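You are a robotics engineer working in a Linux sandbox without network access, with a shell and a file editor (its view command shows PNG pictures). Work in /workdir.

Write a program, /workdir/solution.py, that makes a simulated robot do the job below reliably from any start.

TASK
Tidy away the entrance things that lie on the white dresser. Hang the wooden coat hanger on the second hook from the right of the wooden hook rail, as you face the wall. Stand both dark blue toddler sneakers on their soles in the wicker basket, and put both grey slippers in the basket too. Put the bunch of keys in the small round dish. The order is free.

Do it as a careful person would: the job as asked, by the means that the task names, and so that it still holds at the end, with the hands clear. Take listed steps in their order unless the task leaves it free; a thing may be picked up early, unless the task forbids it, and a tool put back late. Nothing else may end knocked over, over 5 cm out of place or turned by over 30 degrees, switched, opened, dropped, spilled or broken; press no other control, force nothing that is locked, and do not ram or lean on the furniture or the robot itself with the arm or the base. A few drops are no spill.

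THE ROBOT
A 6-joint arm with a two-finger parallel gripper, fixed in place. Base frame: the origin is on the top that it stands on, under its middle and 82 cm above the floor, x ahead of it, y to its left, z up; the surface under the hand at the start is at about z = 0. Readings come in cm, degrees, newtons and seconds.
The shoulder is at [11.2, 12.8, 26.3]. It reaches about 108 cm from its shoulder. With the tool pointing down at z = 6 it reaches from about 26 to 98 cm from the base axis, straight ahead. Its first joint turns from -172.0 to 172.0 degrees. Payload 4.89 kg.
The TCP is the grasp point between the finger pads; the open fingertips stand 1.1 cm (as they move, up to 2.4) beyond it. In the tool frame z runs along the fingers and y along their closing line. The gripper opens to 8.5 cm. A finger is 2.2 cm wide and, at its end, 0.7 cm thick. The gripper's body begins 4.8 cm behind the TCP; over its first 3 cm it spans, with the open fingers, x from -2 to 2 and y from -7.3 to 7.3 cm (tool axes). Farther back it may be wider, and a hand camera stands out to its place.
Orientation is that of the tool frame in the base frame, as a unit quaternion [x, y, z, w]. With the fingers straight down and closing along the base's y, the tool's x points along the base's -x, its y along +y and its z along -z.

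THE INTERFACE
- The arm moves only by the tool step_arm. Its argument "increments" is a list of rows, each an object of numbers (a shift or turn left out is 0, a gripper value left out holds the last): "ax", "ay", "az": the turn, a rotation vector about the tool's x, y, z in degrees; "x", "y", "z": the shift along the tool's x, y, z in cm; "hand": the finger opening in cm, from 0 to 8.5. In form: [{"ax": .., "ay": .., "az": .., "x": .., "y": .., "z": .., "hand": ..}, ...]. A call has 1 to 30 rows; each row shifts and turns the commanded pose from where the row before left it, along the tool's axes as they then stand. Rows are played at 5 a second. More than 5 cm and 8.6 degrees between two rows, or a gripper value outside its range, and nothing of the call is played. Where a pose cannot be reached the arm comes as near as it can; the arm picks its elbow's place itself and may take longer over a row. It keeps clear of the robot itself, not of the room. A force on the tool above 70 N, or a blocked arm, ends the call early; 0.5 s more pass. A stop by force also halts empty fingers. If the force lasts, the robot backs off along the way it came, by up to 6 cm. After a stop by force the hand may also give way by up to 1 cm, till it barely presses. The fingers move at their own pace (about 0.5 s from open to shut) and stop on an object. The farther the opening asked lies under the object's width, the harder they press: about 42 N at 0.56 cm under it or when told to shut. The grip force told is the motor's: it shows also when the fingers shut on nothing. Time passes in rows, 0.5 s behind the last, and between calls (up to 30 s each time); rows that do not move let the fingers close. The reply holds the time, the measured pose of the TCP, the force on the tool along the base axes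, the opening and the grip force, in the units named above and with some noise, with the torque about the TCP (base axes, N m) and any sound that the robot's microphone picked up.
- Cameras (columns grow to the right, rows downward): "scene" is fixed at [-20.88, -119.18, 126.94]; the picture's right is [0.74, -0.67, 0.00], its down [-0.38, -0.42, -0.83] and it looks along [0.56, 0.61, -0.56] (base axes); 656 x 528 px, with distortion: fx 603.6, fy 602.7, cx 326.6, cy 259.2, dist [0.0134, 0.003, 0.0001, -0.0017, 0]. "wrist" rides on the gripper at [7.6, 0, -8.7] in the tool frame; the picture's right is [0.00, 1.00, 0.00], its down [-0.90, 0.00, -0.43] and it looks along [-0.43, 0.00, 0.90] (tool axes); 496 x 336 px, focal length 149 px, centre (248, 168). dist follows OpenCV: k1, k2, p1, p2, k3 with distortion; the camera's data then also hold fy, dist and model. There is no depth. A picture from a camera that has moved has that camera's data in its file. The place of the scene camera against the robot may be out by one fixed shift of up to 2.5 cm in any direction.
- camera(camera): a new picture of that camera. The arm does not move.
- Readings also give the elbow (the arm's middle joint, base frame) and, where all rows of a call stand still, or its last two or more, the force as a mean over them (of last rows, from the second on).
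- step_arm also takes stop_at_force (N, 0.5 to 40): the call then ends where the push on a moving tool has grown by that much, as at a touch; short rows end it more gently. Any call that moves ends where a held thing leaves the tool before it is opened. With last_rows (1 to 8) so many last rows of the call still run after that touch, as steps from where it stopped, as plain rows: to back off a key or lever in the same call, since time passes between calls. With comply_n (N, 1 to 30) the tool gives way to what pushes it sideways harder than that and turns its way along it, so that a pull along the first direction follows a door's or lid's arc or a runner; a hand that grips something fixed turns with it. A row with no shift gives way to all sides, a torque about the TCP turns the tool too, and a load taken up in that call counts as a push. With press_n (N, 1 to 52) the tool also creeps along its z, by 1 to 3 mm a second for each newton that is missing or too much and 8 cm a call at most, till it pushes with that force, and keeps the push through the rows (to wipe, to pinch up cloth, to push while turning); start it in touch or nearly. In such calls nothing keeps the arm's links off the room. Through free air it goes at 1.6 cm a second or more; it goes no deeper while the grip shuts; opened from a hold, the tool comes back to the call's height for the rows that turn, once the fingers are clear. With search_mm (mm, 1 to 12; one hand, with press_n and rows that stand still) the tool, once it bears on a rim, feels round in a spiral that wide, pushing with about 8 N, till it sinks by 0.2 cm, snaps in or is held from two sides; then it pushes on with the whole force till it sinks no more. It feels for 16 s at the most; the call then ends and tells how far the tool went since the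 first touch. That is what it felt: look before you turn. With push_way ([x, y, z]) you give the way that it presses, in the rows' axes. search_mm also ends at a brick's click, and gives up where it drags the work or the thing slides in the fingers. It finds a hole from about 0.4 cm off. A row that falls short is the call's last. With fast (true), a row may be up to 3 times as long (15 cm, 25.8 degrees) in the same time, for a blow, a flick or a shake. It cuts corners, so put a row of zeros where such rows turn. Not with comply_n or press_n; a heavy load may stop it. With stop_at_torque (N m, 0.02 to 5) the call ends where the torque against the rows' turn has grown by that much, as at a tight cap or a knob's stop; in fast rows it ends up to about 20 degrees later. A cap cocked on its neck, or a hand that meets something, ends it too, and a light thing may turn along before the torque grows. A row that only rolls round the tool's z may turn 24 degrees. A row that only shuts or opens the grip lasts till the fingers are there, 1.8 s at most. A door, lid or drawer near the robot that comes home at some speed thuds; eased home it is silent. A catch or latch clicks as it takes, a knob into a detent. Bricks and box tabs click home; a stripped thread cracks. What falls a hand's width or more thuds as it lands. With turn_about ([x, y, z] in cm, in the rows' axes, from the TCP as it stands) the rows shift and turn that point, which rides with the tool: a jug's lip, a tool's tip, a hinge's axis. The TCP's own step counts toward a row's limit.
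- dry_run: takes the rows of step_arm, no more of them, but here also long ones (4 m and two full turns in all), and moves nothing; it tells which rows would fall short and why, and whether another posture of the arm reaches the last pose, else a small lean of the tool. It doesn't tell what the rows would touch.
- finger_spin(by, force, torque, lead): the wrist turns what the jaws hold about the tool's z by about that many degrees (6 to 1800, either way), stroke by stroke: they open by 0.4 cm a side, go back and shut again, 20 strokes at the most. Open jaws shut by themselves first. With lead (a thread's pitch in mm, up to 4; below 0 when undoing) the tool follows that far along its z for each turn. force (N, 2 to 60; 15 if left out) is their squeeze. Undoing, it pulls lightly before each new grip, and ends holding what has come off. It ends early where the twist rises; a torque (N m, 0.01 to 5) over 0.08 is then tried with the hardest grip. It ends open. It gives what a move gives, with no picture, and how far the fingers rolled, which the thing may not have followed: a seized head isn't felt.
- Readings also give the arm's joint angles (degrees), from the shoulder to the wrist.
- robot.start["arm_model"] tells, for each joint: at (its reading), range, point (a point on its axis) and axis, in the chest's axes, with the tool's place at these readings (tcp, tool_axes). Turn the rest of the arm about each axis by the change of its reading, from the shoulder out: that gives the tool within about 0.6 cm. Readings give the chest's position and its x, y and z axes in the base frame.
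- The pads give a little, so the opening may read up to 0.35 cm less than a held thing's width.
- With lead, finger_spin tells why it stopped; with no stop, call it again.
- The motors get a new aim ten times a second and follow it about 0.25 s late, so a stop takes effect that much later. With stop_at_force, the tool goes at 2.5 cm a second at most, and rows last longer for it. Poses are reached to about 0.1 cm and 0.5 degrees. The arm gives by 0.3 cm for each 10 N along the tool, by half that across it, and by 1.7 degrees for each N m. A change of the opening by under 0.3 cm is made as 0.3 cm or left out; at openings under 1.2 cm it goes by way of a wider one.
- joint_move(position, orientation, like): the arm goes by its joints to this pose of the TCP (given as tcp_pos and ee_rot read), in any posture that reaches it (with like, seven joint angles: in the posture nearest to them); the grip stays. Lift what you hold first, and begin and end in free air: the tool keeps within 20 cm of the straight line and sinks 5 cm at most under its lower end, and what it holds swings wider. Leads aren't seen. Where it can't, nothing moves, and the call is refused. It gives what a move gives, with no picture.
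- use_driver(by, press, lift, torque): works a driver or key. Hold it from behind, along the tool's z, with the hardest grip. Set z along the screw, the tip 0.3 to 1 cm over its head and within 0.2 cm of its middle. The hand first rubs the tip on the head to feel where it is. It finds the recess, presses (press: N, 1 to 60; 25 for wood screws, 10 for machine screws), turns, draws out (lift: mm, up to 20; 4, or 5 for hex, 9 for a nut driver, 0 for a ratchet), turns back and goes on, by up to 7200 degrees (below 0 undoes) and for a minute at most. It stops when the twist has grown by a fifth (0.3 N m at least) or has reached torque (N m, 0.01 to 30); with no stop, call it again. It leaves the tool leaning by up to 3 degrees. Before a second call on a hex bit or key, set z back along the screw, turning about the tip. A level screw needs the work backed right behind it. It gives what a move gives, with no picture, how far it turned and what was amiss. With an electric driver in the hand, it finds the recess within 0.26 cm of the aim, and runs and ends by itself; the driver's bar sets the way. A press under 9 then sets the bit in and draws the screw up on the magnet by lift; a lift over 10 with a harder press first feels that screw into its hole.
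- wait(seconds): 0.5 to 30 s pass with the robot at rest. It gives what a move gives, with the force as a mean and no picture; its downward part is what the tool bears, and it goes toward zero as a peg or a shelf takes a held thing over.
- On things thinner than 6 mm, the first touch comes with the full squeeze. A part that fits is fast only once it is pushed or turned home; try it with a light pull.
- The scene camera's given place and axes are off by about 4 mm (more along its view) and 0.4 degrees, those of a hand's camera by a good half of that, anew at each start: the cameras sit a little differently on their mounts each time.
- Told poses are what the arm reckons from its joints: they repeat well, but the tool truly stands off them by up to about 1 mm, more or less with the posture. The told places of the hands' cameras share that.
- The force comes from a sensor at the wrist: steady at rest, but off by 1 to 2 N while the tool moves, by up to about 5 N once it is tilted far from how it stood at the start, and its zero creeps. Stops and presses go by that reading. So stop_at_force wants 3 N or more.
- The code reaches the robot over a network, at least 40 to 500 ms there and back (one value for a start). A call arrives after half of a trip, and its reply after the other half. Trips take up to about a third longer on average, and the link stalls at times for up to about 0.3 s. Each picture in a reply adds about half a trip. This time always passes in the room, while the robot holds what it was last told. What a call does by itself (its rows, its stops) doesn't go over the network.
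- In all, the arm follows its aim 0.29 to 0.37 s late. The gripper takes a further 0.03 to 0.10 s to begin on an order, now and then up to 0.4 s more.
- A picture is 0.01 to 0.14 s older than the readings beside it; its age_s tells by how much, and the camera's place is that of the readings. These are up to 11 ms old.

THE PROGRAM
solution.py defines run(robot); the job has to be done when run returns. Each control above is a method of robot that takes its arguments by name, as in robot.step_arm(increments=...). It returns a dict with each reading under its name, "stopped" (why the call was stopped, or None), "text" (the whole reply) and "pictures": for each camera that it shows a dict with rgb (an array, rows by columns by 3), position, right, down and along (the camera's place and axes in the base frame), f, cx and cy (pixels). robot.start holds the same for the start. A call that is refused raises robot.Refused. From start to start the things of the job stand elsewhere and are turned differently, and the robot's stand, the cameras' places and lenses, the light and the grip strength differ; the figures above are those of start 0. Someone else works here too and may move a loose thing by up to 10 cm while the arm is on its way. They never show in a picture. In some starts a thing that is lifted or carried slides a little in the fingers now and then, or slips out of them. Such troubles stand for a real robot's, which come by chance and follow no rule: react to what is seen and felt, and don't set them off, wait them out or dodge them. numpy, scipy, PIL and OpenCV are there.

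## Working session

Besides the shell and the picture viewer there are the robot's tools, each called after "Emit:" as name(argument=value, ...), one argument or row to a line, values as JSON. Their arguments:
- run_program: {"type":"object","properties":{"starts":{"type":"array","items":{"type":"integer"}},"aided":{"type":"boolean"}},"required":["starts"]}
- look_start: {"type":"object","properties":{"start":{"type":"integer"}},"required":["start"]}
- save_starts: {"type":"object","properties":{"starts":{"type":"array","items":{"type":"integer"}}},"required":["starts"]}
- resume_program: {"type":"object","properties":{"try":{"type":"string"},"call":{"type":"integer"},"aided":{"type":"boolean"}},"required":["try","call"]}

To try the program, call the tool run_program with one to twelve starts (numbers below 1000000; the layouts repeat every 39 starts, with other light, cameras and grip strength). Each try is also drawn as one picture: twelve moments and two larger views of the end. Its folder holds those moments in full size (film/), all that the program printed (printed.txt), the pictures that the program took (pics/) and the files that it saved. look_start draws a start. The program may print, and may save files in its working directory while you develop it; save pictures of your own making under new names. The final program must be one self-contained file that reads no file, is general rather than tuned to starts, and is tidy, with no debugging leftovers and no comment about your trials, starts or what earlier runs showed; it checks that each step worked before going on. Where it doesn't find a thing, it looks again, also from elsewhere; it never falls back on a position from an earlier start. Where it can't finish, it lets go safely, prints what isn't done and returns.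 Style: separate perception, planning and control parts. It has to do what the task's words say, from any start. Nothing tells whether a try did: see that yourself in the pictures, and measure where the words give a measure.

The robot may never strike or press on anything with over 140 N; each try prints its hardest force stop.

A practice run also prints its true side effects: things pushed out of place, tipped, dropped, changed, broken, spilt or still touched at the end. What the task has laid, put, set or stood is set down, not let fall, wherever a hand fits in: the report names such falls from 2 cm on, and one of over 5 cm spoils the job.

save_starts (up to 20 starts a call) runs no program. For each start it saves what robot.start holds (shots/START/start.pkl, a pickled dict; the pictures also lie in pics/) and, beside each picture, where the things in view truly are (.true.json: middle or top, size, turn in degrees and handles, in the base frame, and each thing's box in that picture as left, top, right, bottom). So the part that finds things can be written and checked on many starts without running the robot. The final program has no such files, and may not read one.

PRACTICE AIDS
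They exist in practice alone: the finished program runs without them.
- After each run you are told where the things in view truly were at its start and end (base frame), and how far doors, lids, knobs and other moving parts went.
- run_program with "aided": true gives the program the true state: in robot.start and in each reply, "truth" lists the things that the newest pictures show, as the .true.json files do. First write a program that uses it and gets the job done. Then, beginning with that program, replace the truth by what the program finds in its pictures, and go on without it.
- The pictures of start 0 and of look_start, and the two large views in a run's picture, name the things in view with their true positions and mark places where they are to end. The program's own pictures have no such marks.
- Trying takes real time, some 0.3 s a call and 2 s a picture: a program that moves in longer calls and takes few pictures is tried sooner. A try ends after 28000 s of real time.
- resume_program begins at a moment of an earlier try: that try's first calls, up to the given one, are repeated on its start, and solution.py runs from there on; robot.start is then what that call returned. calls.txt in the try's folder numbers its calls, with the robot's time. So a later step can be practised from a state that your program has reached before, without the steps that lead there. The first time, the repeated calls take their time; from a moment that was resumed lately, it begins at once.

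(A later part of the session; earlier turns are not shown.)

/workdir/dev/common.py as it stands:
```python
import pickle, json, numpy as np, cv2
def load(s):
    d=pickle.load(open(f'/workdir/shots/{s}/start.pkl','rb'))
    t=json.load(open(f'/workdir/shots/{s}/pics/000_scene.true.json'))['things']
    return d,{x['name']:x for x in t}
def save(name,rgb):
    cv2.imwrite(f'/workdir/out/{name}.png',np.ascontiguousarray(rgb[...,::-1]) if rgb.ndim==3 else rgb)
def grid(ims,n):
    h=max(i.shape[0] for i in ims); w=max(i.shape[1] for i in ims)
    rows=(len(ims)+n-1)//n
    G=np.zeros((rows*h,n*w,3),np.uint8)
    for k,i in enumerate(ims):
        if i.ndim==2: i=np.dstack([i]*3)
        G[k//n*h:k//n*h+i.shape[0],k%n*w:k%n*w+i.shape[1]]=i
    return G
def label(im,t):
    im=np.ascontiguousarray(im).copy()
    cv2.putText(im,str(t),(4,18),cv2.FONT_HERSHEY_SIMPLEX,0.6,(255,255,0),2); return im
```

View /workdir/out/g0.png

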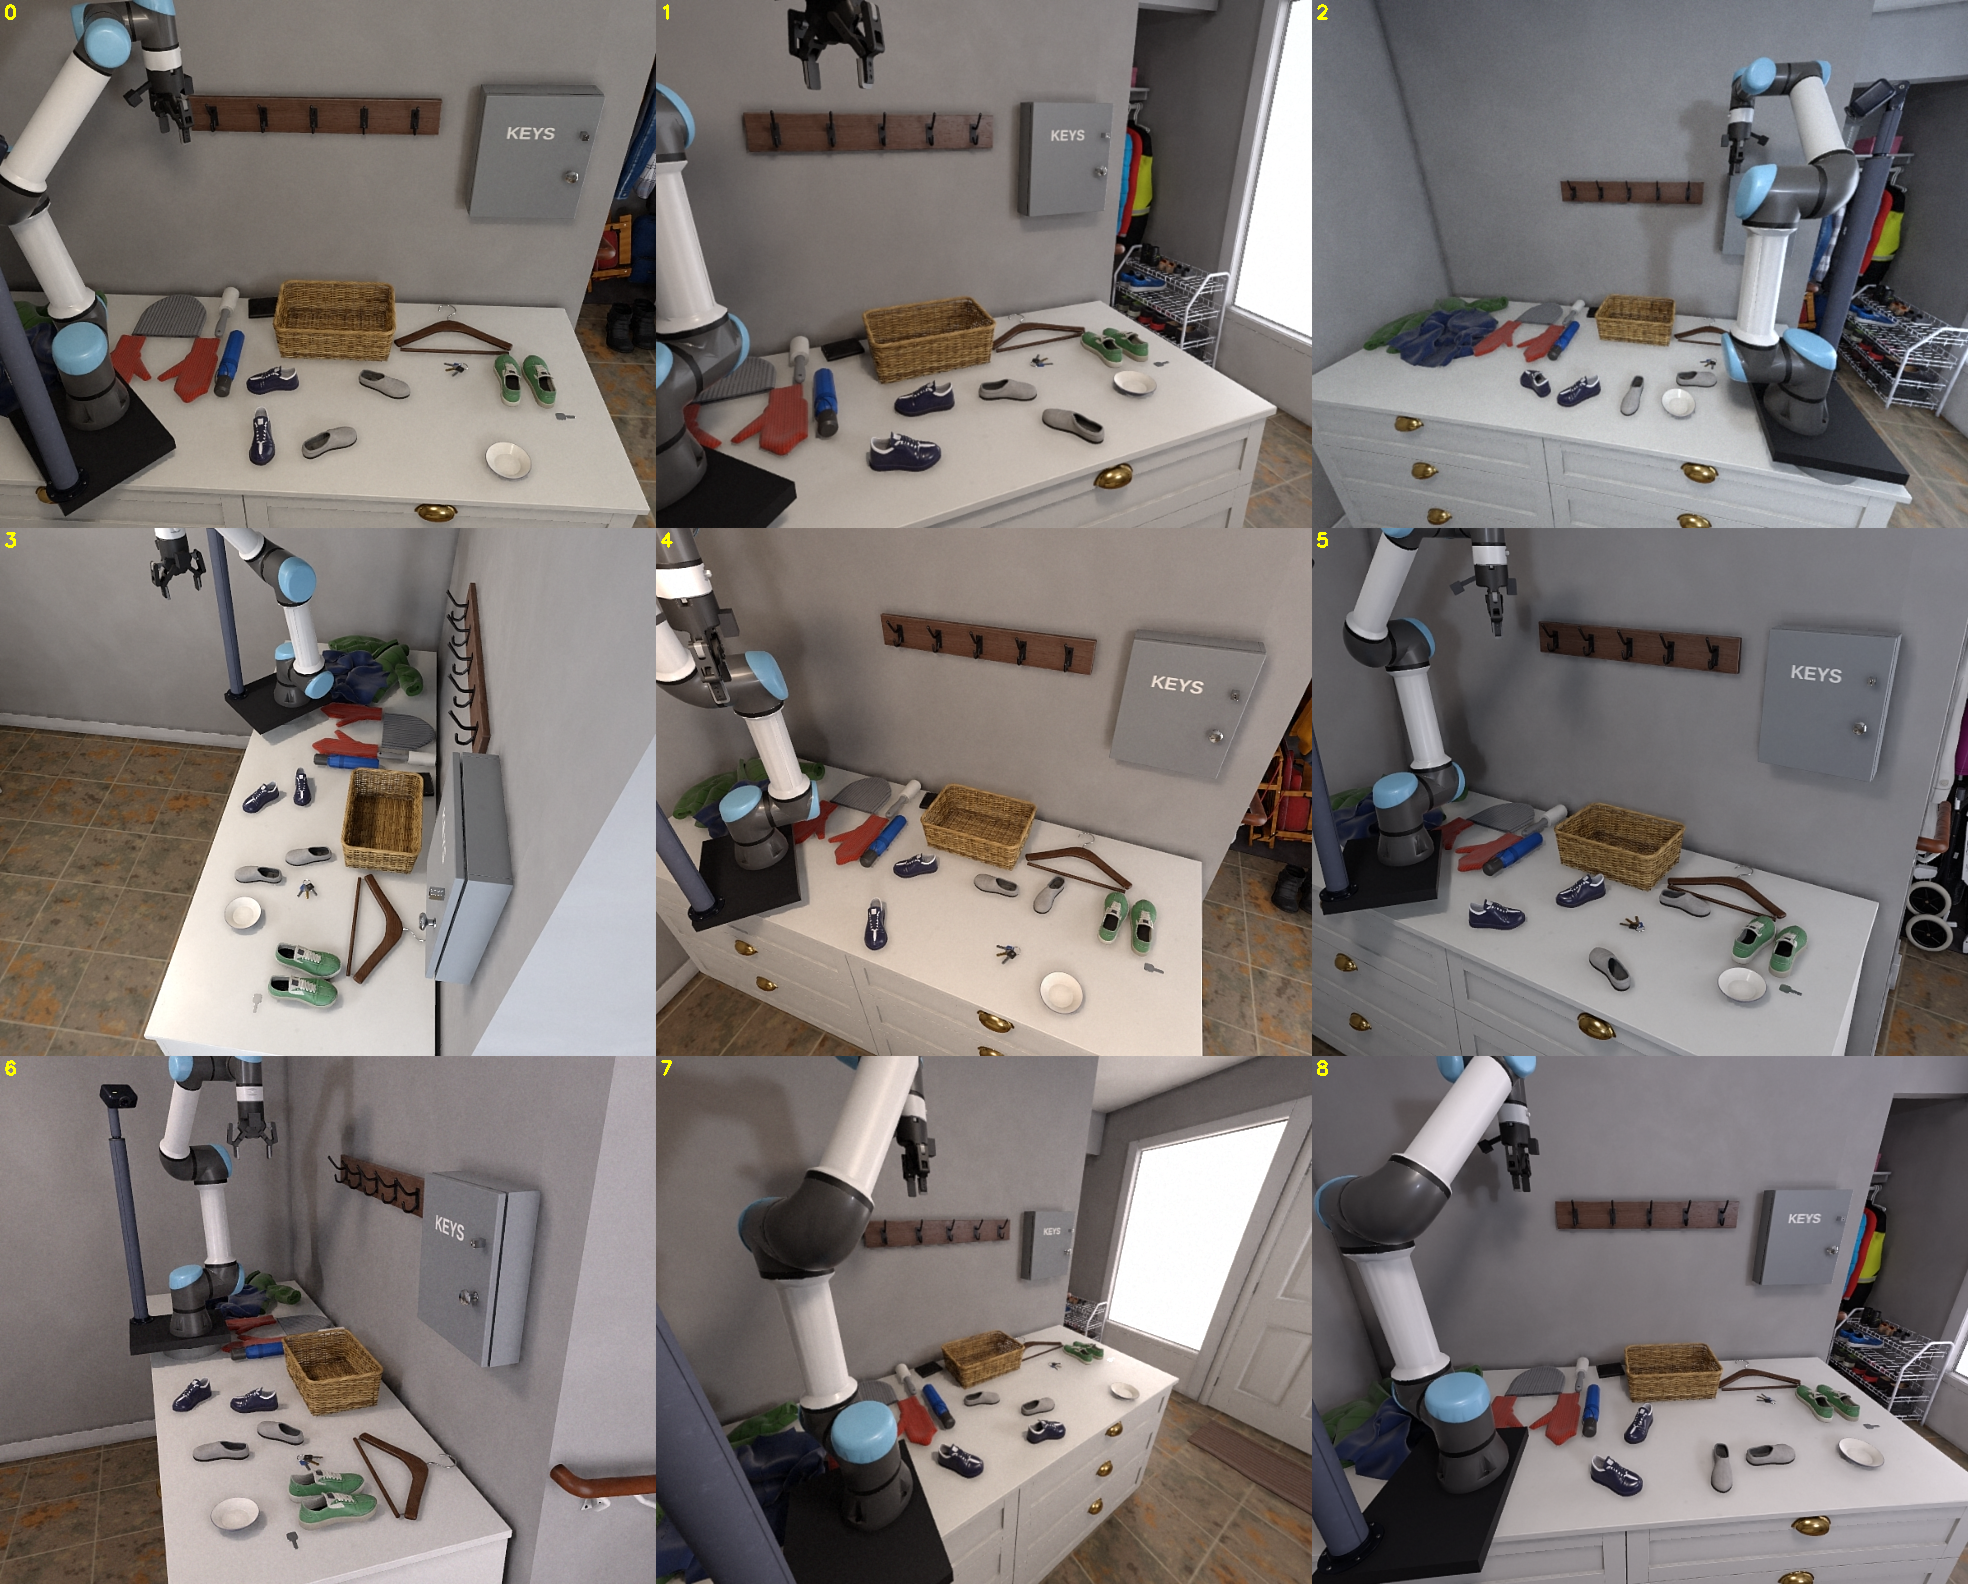

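View /workdir/out/g1.png

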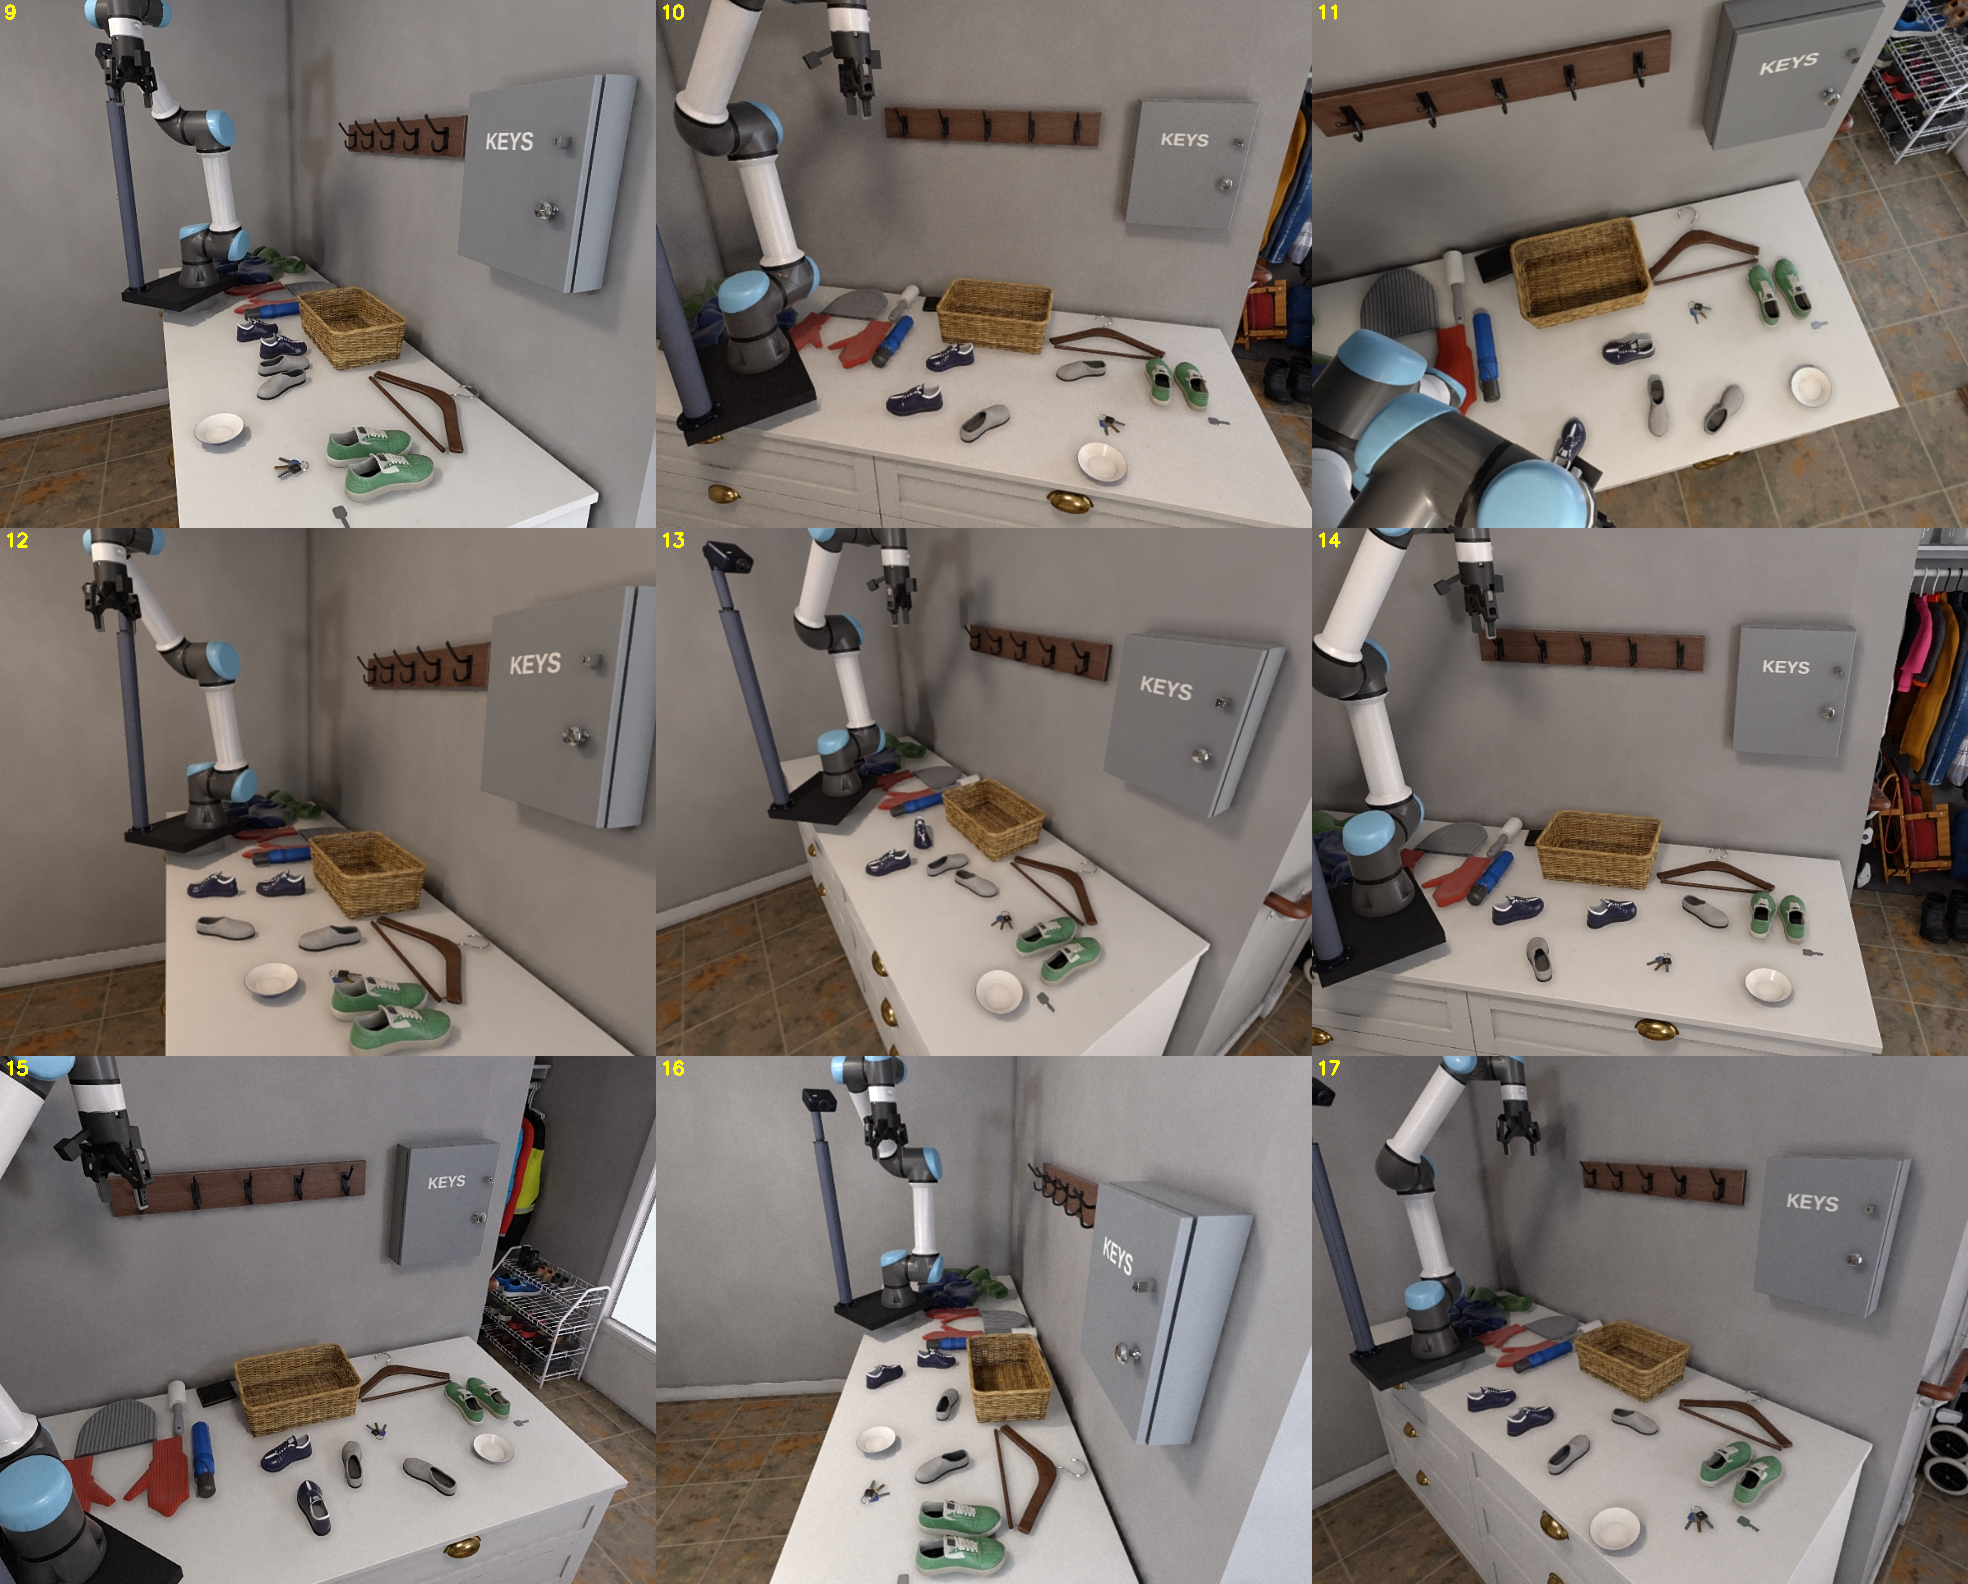

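View /workdir/out/g2.png

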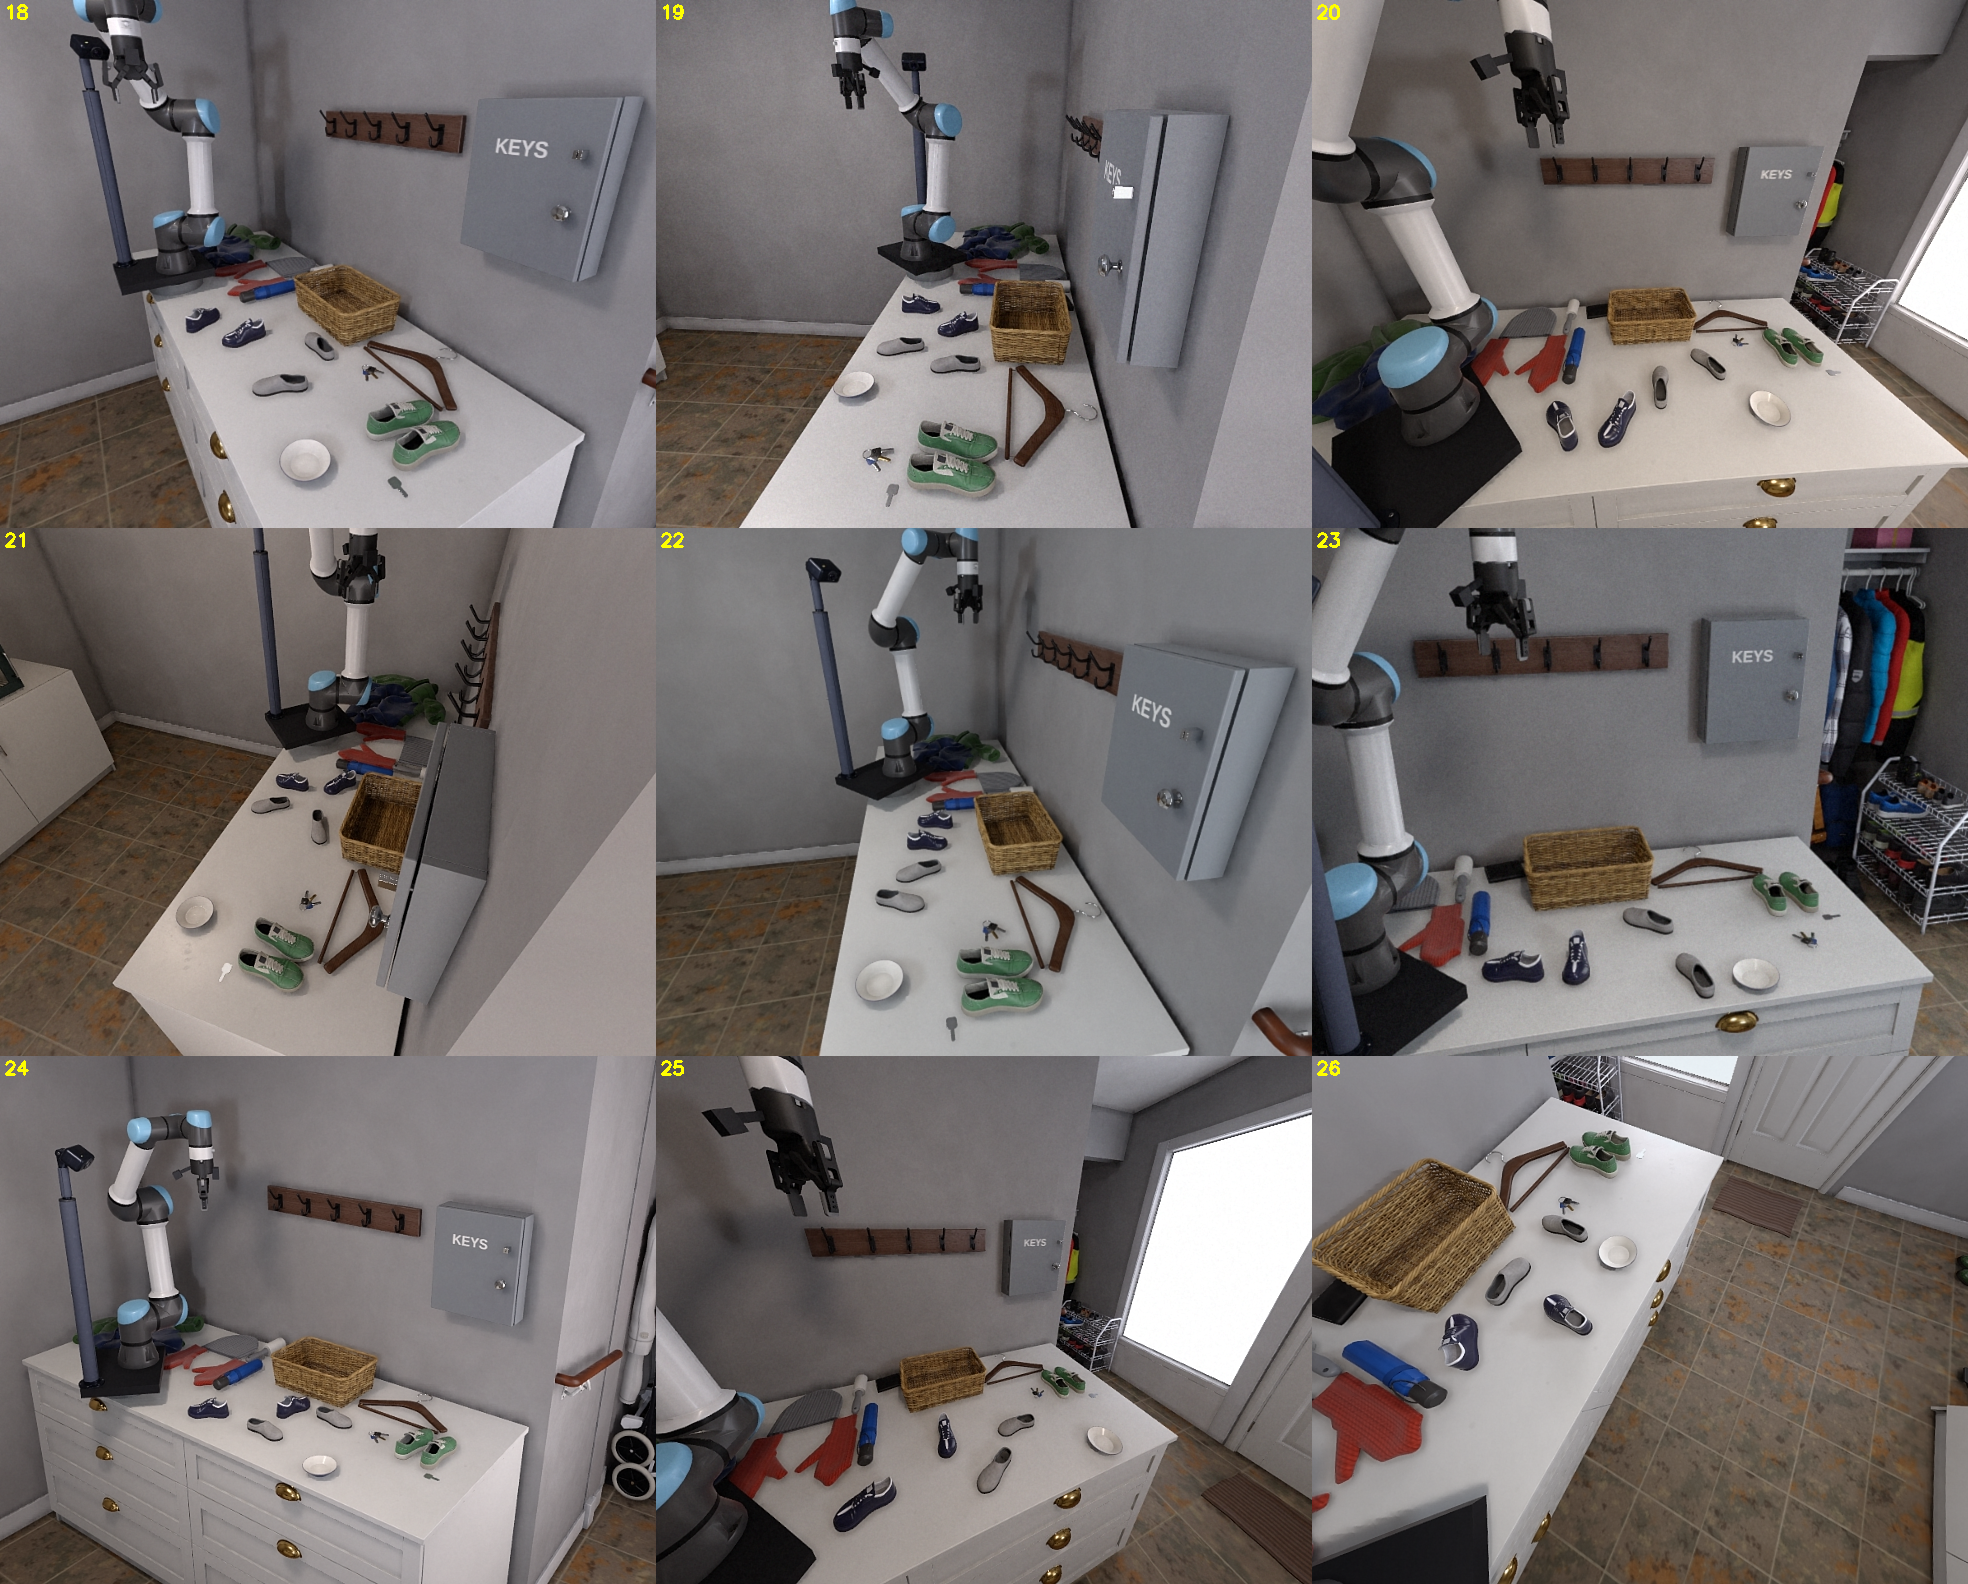

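View /workdir/out/g3.png

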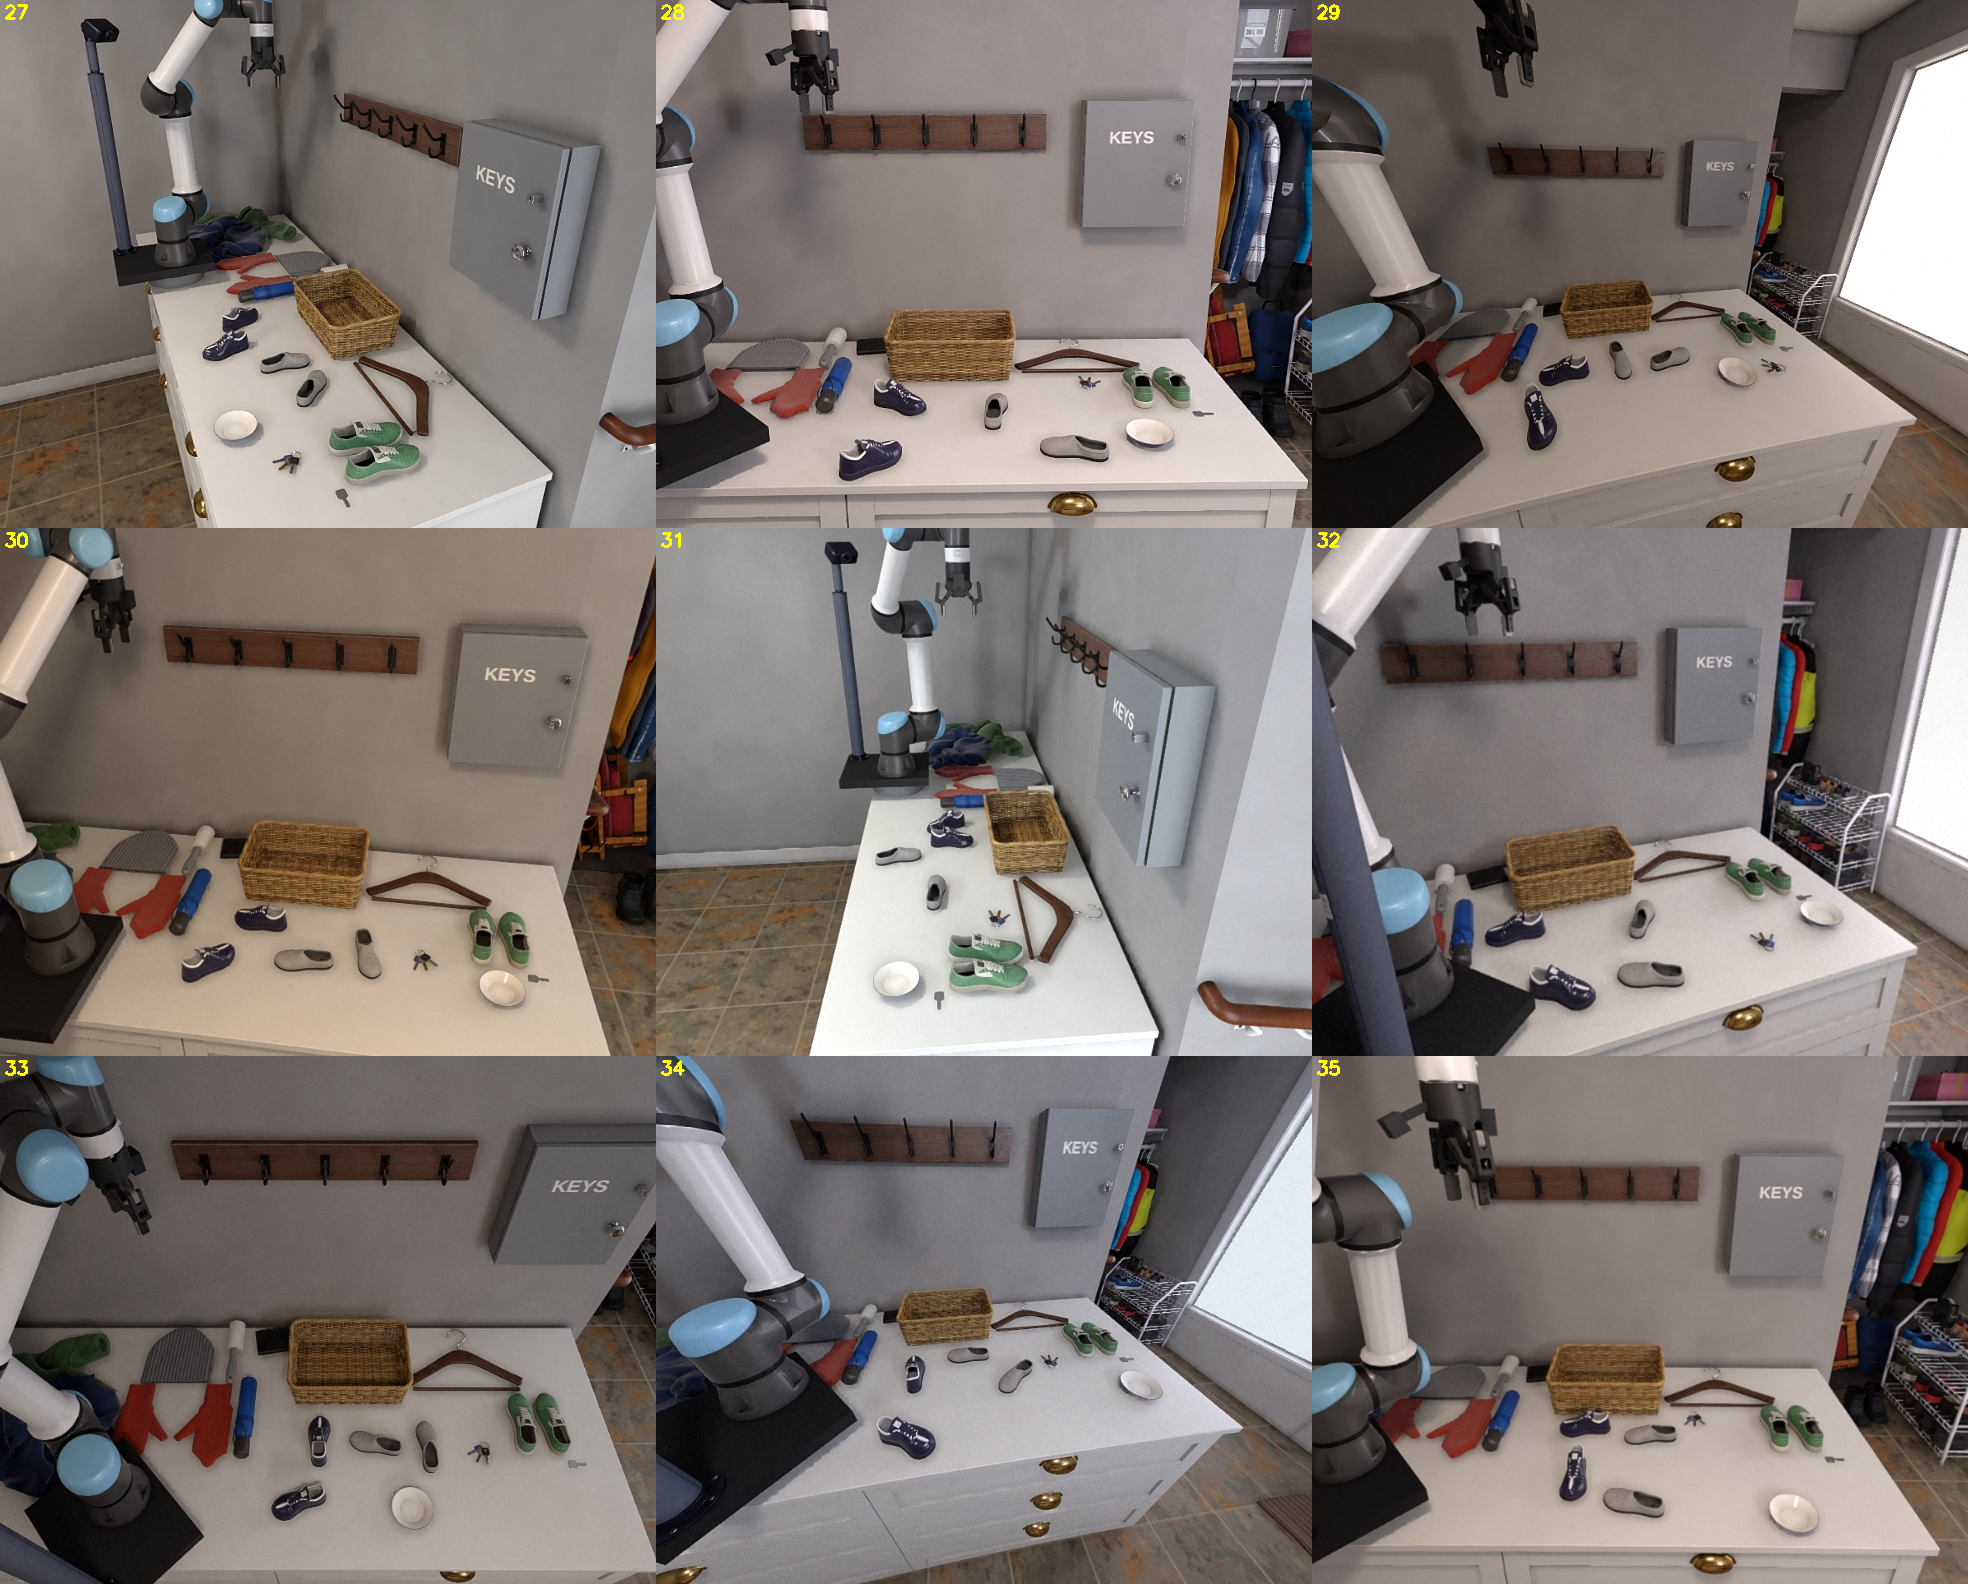

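```bash
cd /workdir/dev; python3 -c "
from common import *
for s in [0,2,26]:
    d,t=load(s)
    for n,x in t.items(): print('   ',x)
for s in range(39):
    d,t=load(s)
    tw=json.load(open(f'/workdir/shots/{s}/pics/000_wrist.true.json'))['things']
    for x in tw: t.setdefault(x['name'],x)
    h=t.get('fourth hook rail hook')
    if h is None: print(s,'nohook',list(t)); continue
    a=np.radians(h['yaw']); u=np.array([np.cos(a),np.sin(a)]); v=np.array([-np.sin(a),np.cos(a)])
    o=np.array(h['top'][:2])
    def f(p): q=np.array(p[:2])-o; return '%4.0f %4.0f'%(q@u,q@v)
    out='%2d yaw%5.0f z%.1f rob %s'%(s,h['yaw'],h['top'][2],f([0,0]))
    for n,k in [('wooden hanger','H'),('basket','B'),('right toddler sneaker','S'),('left toddler sneaker','S'),('right kids slipper','P'),('left kids slipper','P'),('bunch of keys','K'),('key dish','D')]:
        x=t.get(n)
        if x is None: out+='|'+k+' ----'; continue
        p=x.get('centre',x.get('top'))
        out+='|%s%s %4.0f'%(k,f(p),(x.get('yaw',0)-h['yaw']+180)%360-180)
        if k=='H': out+=' r%.0f'%np.hypot(*p[:2])
    print(out)
"
```

```text
    {'name': 'wooden hanger', 'centre': [105.2, -33.5, 0.7], 'size': [36.1, 23.2, 1.4], 'yaw': -45.0, 'tilt': 0, 'foot_top_z': [0.0, 1.4], 'box': [394, 304, 513, 355]}
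    {'name': 'fourth hook rail hook', 'top': [90.8, -6.8, 66.8], 'size': [0.8, 1.5], 'yaw': -45.0}
    {'name': 'right toddler sneaker', 'centre': [48.4, -15.5, 3.6], 'size': [14.8, 6.5, 7.2], 'yaw': 141.0, 'tilt': 0, 'foot_top_z': [0.0, 7.2], 'box': [246, 365, 299, 395]}
    {'name': 'basket', 'top': [75.7, -12.0, 0.8], 'size': [30.2, 19.2], 'yaw': -45.0}
    {'name': 'left toddler sneaker', 'centre': [34.3, -29.6, 3.6], 'size': [14.8, 6.5, 7.2], 'yaw': -126.0, 'tilt': 0, 'foot_top_z': [0.0, 7.2], 'box': [249, 406, 275, 466]}
    {'name': 'left kids slipper', 'centre': [46.7, -41.7, 2.3], 'size': [15.2, 5.6, 4.5], 'yaw': -14.0, 'tilt': 0, 'foot_top_z': [0.0, 4.5], 'box': [302, 427, 357, 460]}
    {'name': 'right kids slipper', 'centre': [71.4, -37.0, 2.2], 'size': [15.2, 5.6, 4.3], 'yaw': -67.0, 'tilt': 0, 'foot_top_z': [0.0, 4.3], 'box': [359, 369, 410, 400]}
    {'name': 'bunch of keys', 'centre': [92.5, -46.1, 0.3], 'size': [7.0, 6.4, 0.7], 'yaw': 152.0, 'tilt': 0, 'foot_top_z': [0.0, 0.7], 'box': [443, 363, 468, 377]}
    {'name': 'key dish', 'top': [75.0, -75.5, 0.8], 'size': [5.5, 5.5], 'yaw': -134.0}
    {'name': 'wooden hanger', 'centre': [21.9, -50.6, 0.7], 'size': [36.1, 23.2, 1.4], 'yaw': 180.0, 'tilt': 0, 'foot_top_z': [0.0, 1.4], 'box': [362, 318, 417, 346]}
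    {'name': 'fourth hook rail hook', 'top': [51.0, -59.4, 66.8], 'size': [0.8, 1.5], 'yaw': 180.0}
    {'name': 'right toddler sneaker', 'centre': [88.1, -5.3, 3.6], 'size': [14.8, 6.5, 7.2], 'yaw': -29.0, 'tilt': 0, 'foot_top_z': [0.0, 7.2], 'box': [207, 369, 239, 398]}
    {'name': 'basket', 'top': [58.0, -45.0, 0.8], 'size': [30.2, 19.2], 'yaw': 180.0}
    {'name': 'left toddler sneaker', 'centre': [70.9, -3.4, 3.6], 'size': [14.8, 6.5, 7.2], 'yaw': 33.0, 'tilt': 0, 'foot_top_z': [0.0, 7.2], 'box': [244, 374, 289, 407]}
    {'name': 'left kids slipper', 'centre': [52.5, -5.8, 2.3], 'size': [15.2, 5.6, 4.5], 'yaw': 82.0, 'tilt': 0, 'foot_top_z': [0.0, 4.5], 'box': [308, 376, 332, 416]}
    {'name': 'right kids slipper', 'centre': [31.0, -16.4, 2.2], 'size': [15.2, 5.6, 4.3], 'yaw': -169.0, 'tilt': 0, 'foot_top_z': [0.0, 4.3], 'box': [364, 371, 405, 388]}
    {'name': 'bunch of keys', 'centre': [24.9, -27.1, 0.3], 'size': [7.0, 6.4, 0.7], 'yaw': 44.0, 'tilt': 0, 'foot_top_z': [0.0, 0.7], 'box': [388, 358, 405, 370]}
    {'name': 'key dish', 'top': [37.5, -4.3, 0.8], 'size': [5.5, 5.5], 'yaw': -171.0}
    {'name': 'key cabinet door', 'centre': [4.9, -56.7, 56.0], 'handles': [[-5.4, -53.5, 52.4]], 'moves': 'turns', 'axis': [0.0, 0.0, -1.0], 'pivot': [19.9, -55.9, 56.0], 'now': 0.0, 'shut_open': [0.0, 105.0], 'box': [410, 173, 485, 258]}
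    {'name': 'wooden hanger', 'centre': [105.1, -33.5, 0.7], 'size': [36.1, 23.2, 1.4], 'yaw': -45.0, 'tilt': 0, 'foot_top_z': [0.0, 1.4], 'box': [173, 84, 258, 157]}
    {'name': 'right toddler sneaker', 'centre': [47.3, -14.6, 3.6], 'size': [14.8, 6.5, 7.2], 'yaw': 6.0, 'tilt': 0, 'foot_top_z': [0.0, 7.2], 'box': [126, 258, 167, 315]}
    {'name': 'basket', 'top': [75.7, -12.0, 0.8], 'size': [30.2, 19.2], 'yaw': -45.0}
    {'name': 'left toddler sneaker', 'centre': [46.5, -40.0, 3.6], 'size': [14.8, 6.5, 7.2], 'yaw': 38.0, 'tilt': 0, 'foot_top_z': [0.0, 7.2], 'box': [231, 238, 281, 279]}
    {'name': 'left kids slipper', 'centre': [61.0, -26.9, 2.3], 'size': [15.2, 5.6, 4.5], 'yaw': -39.0, 'tilt': 0, 'foot_top_z': [0.0, 4.5], 'box': [173, 201, 219, 250]}
    {'name': 'right kids slipper', 'centre': [74.2, -44.6, 2.2], 'size': [15.2, 5.6, 4.3], 'yaw': 45.0, 'tilt': 0, 'foot_top_z': [0.0, 4.3], 'box': [230, 159, 276, 187]}
    {'name': 'bunch of keys', 'centre': [84.2, -46.9, 0.3], 'size': [7.0, 6.4, 0.7], 'yaw': -158.0, 'tilt': 0, 'foot_top_z': [0.0, 0.7], 'box': [246, 141, 267, 159]}
    {'name': 'key dish', 'top': [60.6, -57.3, 0.8], 'size': [5.5, 5.5], 'yaw': -104.0}
 0 yaw  -45 z66.8 rob  -69  -59|H  29   -9    0 r110|B  -7  -14    0|S -24  -36 -174|S -24  -56  -81|P   8  -35  -22|P  -7  -56   31|K  29  -27 -163|D  37  -60  -89
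 1 yaw  -45 z66.8 rob  -69  -59|H  29   -9    0 r110|B  -7  -14    0|S -23  -55  -14|S -14  -38  170|P  15  -59  121|P   7  -41  -18|K  22  -30   15|D  39  -51 -176
 2 yaw  180 z66.8 rob   51  -59|H  29   -9    0 r55|B  -7  -14    0|S -37  -54  151|S -20  -56 -147|P  20  -43   11|P  -1  -54  -98|K  26  -32 -136|D  14  -55    9
 3 yaw  -45 z66.8 rob  -69  -59|H  29   -9    0 r110|B  -7  -14    0|S -15  -58  -43|S -22  -44   13|P  17  -52  -89|P   7  -37  -74|K  19  -36    9|D  31  -53   25
 4 yaw  -45 z66.8 rob  -69  -59|H  29   -9    0 r110|B  -7  -14    0|S -21  -61  -60|S -21  -36 -150|P  23  -30 -107|P   6  -33 -179|K  18  -54 -146|D  34  -60 -152
 5 yaw  -45 z66.8 rob  -59  -59|H  29   -9    0 r102|B  -7  -14    0|S -19  -57   31|S  -6  -37 -122|P  17  -58  151|P  21  -26    3|K  13  -40  160|D  46  -49  -82
 6 yaw    0 z66.8 rob  -54  -54|H  41   -7   -3 r106|B  -7  -14    0|S -12  -58  -54|S  -2  -40 -108|P  20  -54 -109|P  16  -37 -137|K  29  -32   36|D  46  -54  -50
 7 yaw    0 z66.8 rob  -69  -59|H  29   -9    0 r110|B  -7  -14    0|S -40  -56  -49|S -10  -61  -11|P  -3  -50  -10|P -20  -35  -19|K  26  -32  -62|D  34  -63    9
 8 yaw    0 z66.8 rob  -69  -59|H  29   -9    0 r110|B  -7  -14    0|S -29  -58  -27|S -21  -39 -121|P  16  -54    6|P   0  -57 -106|K  28  -27  135|D  42  -55  115
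 9 yaw  -45 z66.8 rob  -64  -59|H  32   -6    2 r110|B  -7  -14    0|S -23  -40  100|S  -8  -36   86|P  11  -42  -71|P   2  -38   90|K  41  -48 -109|D  26  -60  -11
10 yaw  -45 z66.8 rob  -69  -59|H  29   -9    0 r110|B  -7  -14    0|S -17  -35 -154|S -21  -54 -162|P  21  -31 -159|P  -2  -57   54|K  28  -50  -50|D  26  -64 -161
11 yaw  -45 z66.8 rob  -59  -59|H  29   -9    0 r102|B  -7  -14    0|S -20  -59   58|S   1  -38  173|P  22  -59   35|P   5  -54  -99|K  23  -31  -60|D  46  -59   60
12 yaw  -45 z66.8 rob  -64  -59|H  29   -9    0 r106|B ----|S -19  -57 -111|S -14  -38 -108|P   5  -56   59|P  18  -33  -93|K  32  -35   27|D  31  -50  156
13 yaw  -45 z66.8 rob  -59  -59|H  29   -9    0 r102|B  -7  -14    0|S -17  -39  -18|S  -8  -55 -103|P  15  -36   23|P   2  -38   90|K  31  -37  -50|D  49  -51   74
14 yaw  -45 z66.8 rob  -59  -59|H  29   -9    0 r102|B  -7  -14    0|S -24  -43   41|S   2  -39   41|P  27  -33  -33|P -11  -59  120|K  19  -54 -113|D  44  -59 -104
15 yaw  -45 z66.8 rob  -69  -59|H  29   -9    0 r110|B  -7  -14    0|S -15  -35 -173|S -13  -53   93|P  19  -53  119|P   1  -43   75|K  13  -33   77|D  40  -51  152
16 yaw  -45 z66.8 rob  -69  -59|H  29   -9    0 r110|B  -7  -14    0|S -26  -38   85|S -18  -56  135|P  26  -35  -69|P  -1  -34  166|K  33  -52  136|D  15  -54  174
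17 yaw    0 z66.8 rob  -64  -59|H  34   -7    6 r111|B  -7  -14    0|S -27  -57   69|S  -9  -55   87|P  10  -56  101|P  14  -35   16|K  47  -50  -50|D  36  -65   87
18 yaw    0 z66.8 rob  -69  -59|H  29   -9    0 r110|B  -7  -14    0|S -30  -59  121|S -12  -50  -89|P  16  -51 -118|P   5  -32  179|K  23  -25   -4|D  42  -57   73
19 yaw   45 z66.8 rob  -59  -59|H  29   -9    0 r102|B  -7  -14    0|S -22  -55   95|S  -8  -39  -64|P  13  -36  -86|P   5  -55  -74|K  47  -49   74|D  25  -63   29
20 yaw  -45 z66.8 rob  -69  -59|H  29   -9    0 r110|B  -7  -14    0|S -36  -55  122|S -21  -55 -126|P  12  -37  118|P  -7  -45   82|K  29  -26   27|D  24  -55 -112
21 yaw  -45 z66.8 rob  -59  -59|H  29   -9    0 r102|B  -7  -14    0|S -26  -37  -43|S -20  -56  -93|P  -1  -37   24|P  -5  -59  -57|K  28  -30  155|D  44  -60  -56
22 yaw  -45 z66.8 rob  -64  -59|H  29   -9    0 r106|B  -7  -14    0|S -26  -42 -114|S -12  -45   84|P  16  -55   66|P   3  -49  -74|K  31  -30   16|D  43  -59  -57
23 yaw  -45 z66.8 rob  -64  -59|H  29   -9    0 r106|B  -7  -14    0|S -29  -50  161|S -14  -50 -100|P  13  -60   98|P   6  -37  138|K  45  -52   92|D  26  -64  -62
24 yaw  -45 z66.8 rob  -69  -59|H  29   -9    0 r110|B  -7  -14    0|S -27  -56 -149|S  -4  -36   82|P  12  -34   -5|P  -2  -54    0|K  30  -33  -10|D  26  -61  133
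25 yaw  -45 z66.8 rob  -69  -59|H  29   -9    0 r110|B  -7  -14    0|S -36  -54 -171|S -12  -42  -94|P  14  -46  177|P   0  -58 -150|K  32  -33   53|D  39  -63 -176
26 nohook ['wooden hanger', 'right toddler sneaker', 'basket', 'left toddler sneaker', 'left kids slipper', 'right kids slipper', 'bunch of keys', 'key dish']
27 yaw    0 z66.8 rob  -69  -59|H  29   -9    0 r110|B  -7  -14    0|S -24  -45  117|S  -8  -54  -80|P  19  -36  136|P   6  -39   89|K  42  -51  -65|D  27  -60   79
28 yaw  -45 z66.8 rob  -69  -59|H  29   -9    0 r110|B  -7  -14    0|S -22  -63   40|S -19  -38  -25|P  21  -60  163|P   5  -43   82|K  30  -27   69|D  39  -55  146
29 yaw  -45 z66.8 rob  -59  -59|H  29   -9    0 r102|B  -7  -14    0|S -21  -42  179|S -26  -55  -62|P  12  -42   15|P  -4  -39  -77|K  44  -50  158|D  30  -51  -72
30 yaw    0 z66.8 rob  -64  -59|H  29   -9    0 r106|B  -7  -14    0|S -26  -50   48|S -16  -34  176|P  13  -42  -75|P  -2  -46 -174|K  28  -41  -76|D  46  -49  168
31 yaw    0 z66.8 rob  -59  -59|H  29   -9    0 r102|B  -7  -14    0|S -22  -40  -67|S -11  -38   90|P  17  -44  174|P  -3  -56  105|K  29  -27  162|D  51  -53  116
32 yaw  -45 z66.8 rob  -49  -59|H  29   -9    0 r93|B  -7  -14    0|S -25  -33  175|S -17  -56  -32|P   7  -38   57|P   2  -58  156|K  34  -56   75|D  53  -53   66
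33 yaw  -45 z66.8 rob  -69  -59|H  29   -9    0 r110|B  -7  -14    0|S -21  -54 -163|S -16  -37   90|P  15  -38   90|P   0  -38  167|K  30  -40 -125|D   9  -56 -136
34 yaw  -45 z66.8 rob  -54  -54|H  29   -9    0 r95|B  -7  -14    0|S -18  -40   95|S -17  -62  -24|P  14  -46 -144|P  -0  -34  175|K  28  -41   76|D  50  -56 -100
35 yaw  -45 z66.8 rob  -69  -59|H  29   -9    0 r110|B  -7  -14    0|S -13  -32 -178|S -13  -51  -90|P   6  -35 -178|P   2  -59  164|K  20  -27  -95|D  38  -63 -143
36 yaw  -45 z66.8 rob  -69  -59|H  29   -9    0 r110|B  -7  -14    0|S -28  -37 -106|S -14  -42   83|P  23  -48 -174|P  -8  -59  -72|K  25  -31 -113|D  15  -59   92
37 yaw  -45 z66.8 rob  -59  -59|H  37   -7   -4 r109|B  -7  -14    0|S  -7  -36   62|S -24  -55 -177|P  13  -38  -90|P   3  -56   80|K  29  -30  140|D  34  -61  -61
38 yaw    0 z66.8 rob  -69  -59|H  29   -9    0 r110|B  -7  -14    0|S -29  -59  -37|S -11  -48  132|P  10  -57   41|P  12  -35 -142|K  26  -36 -127|D  39  -58 -119
```

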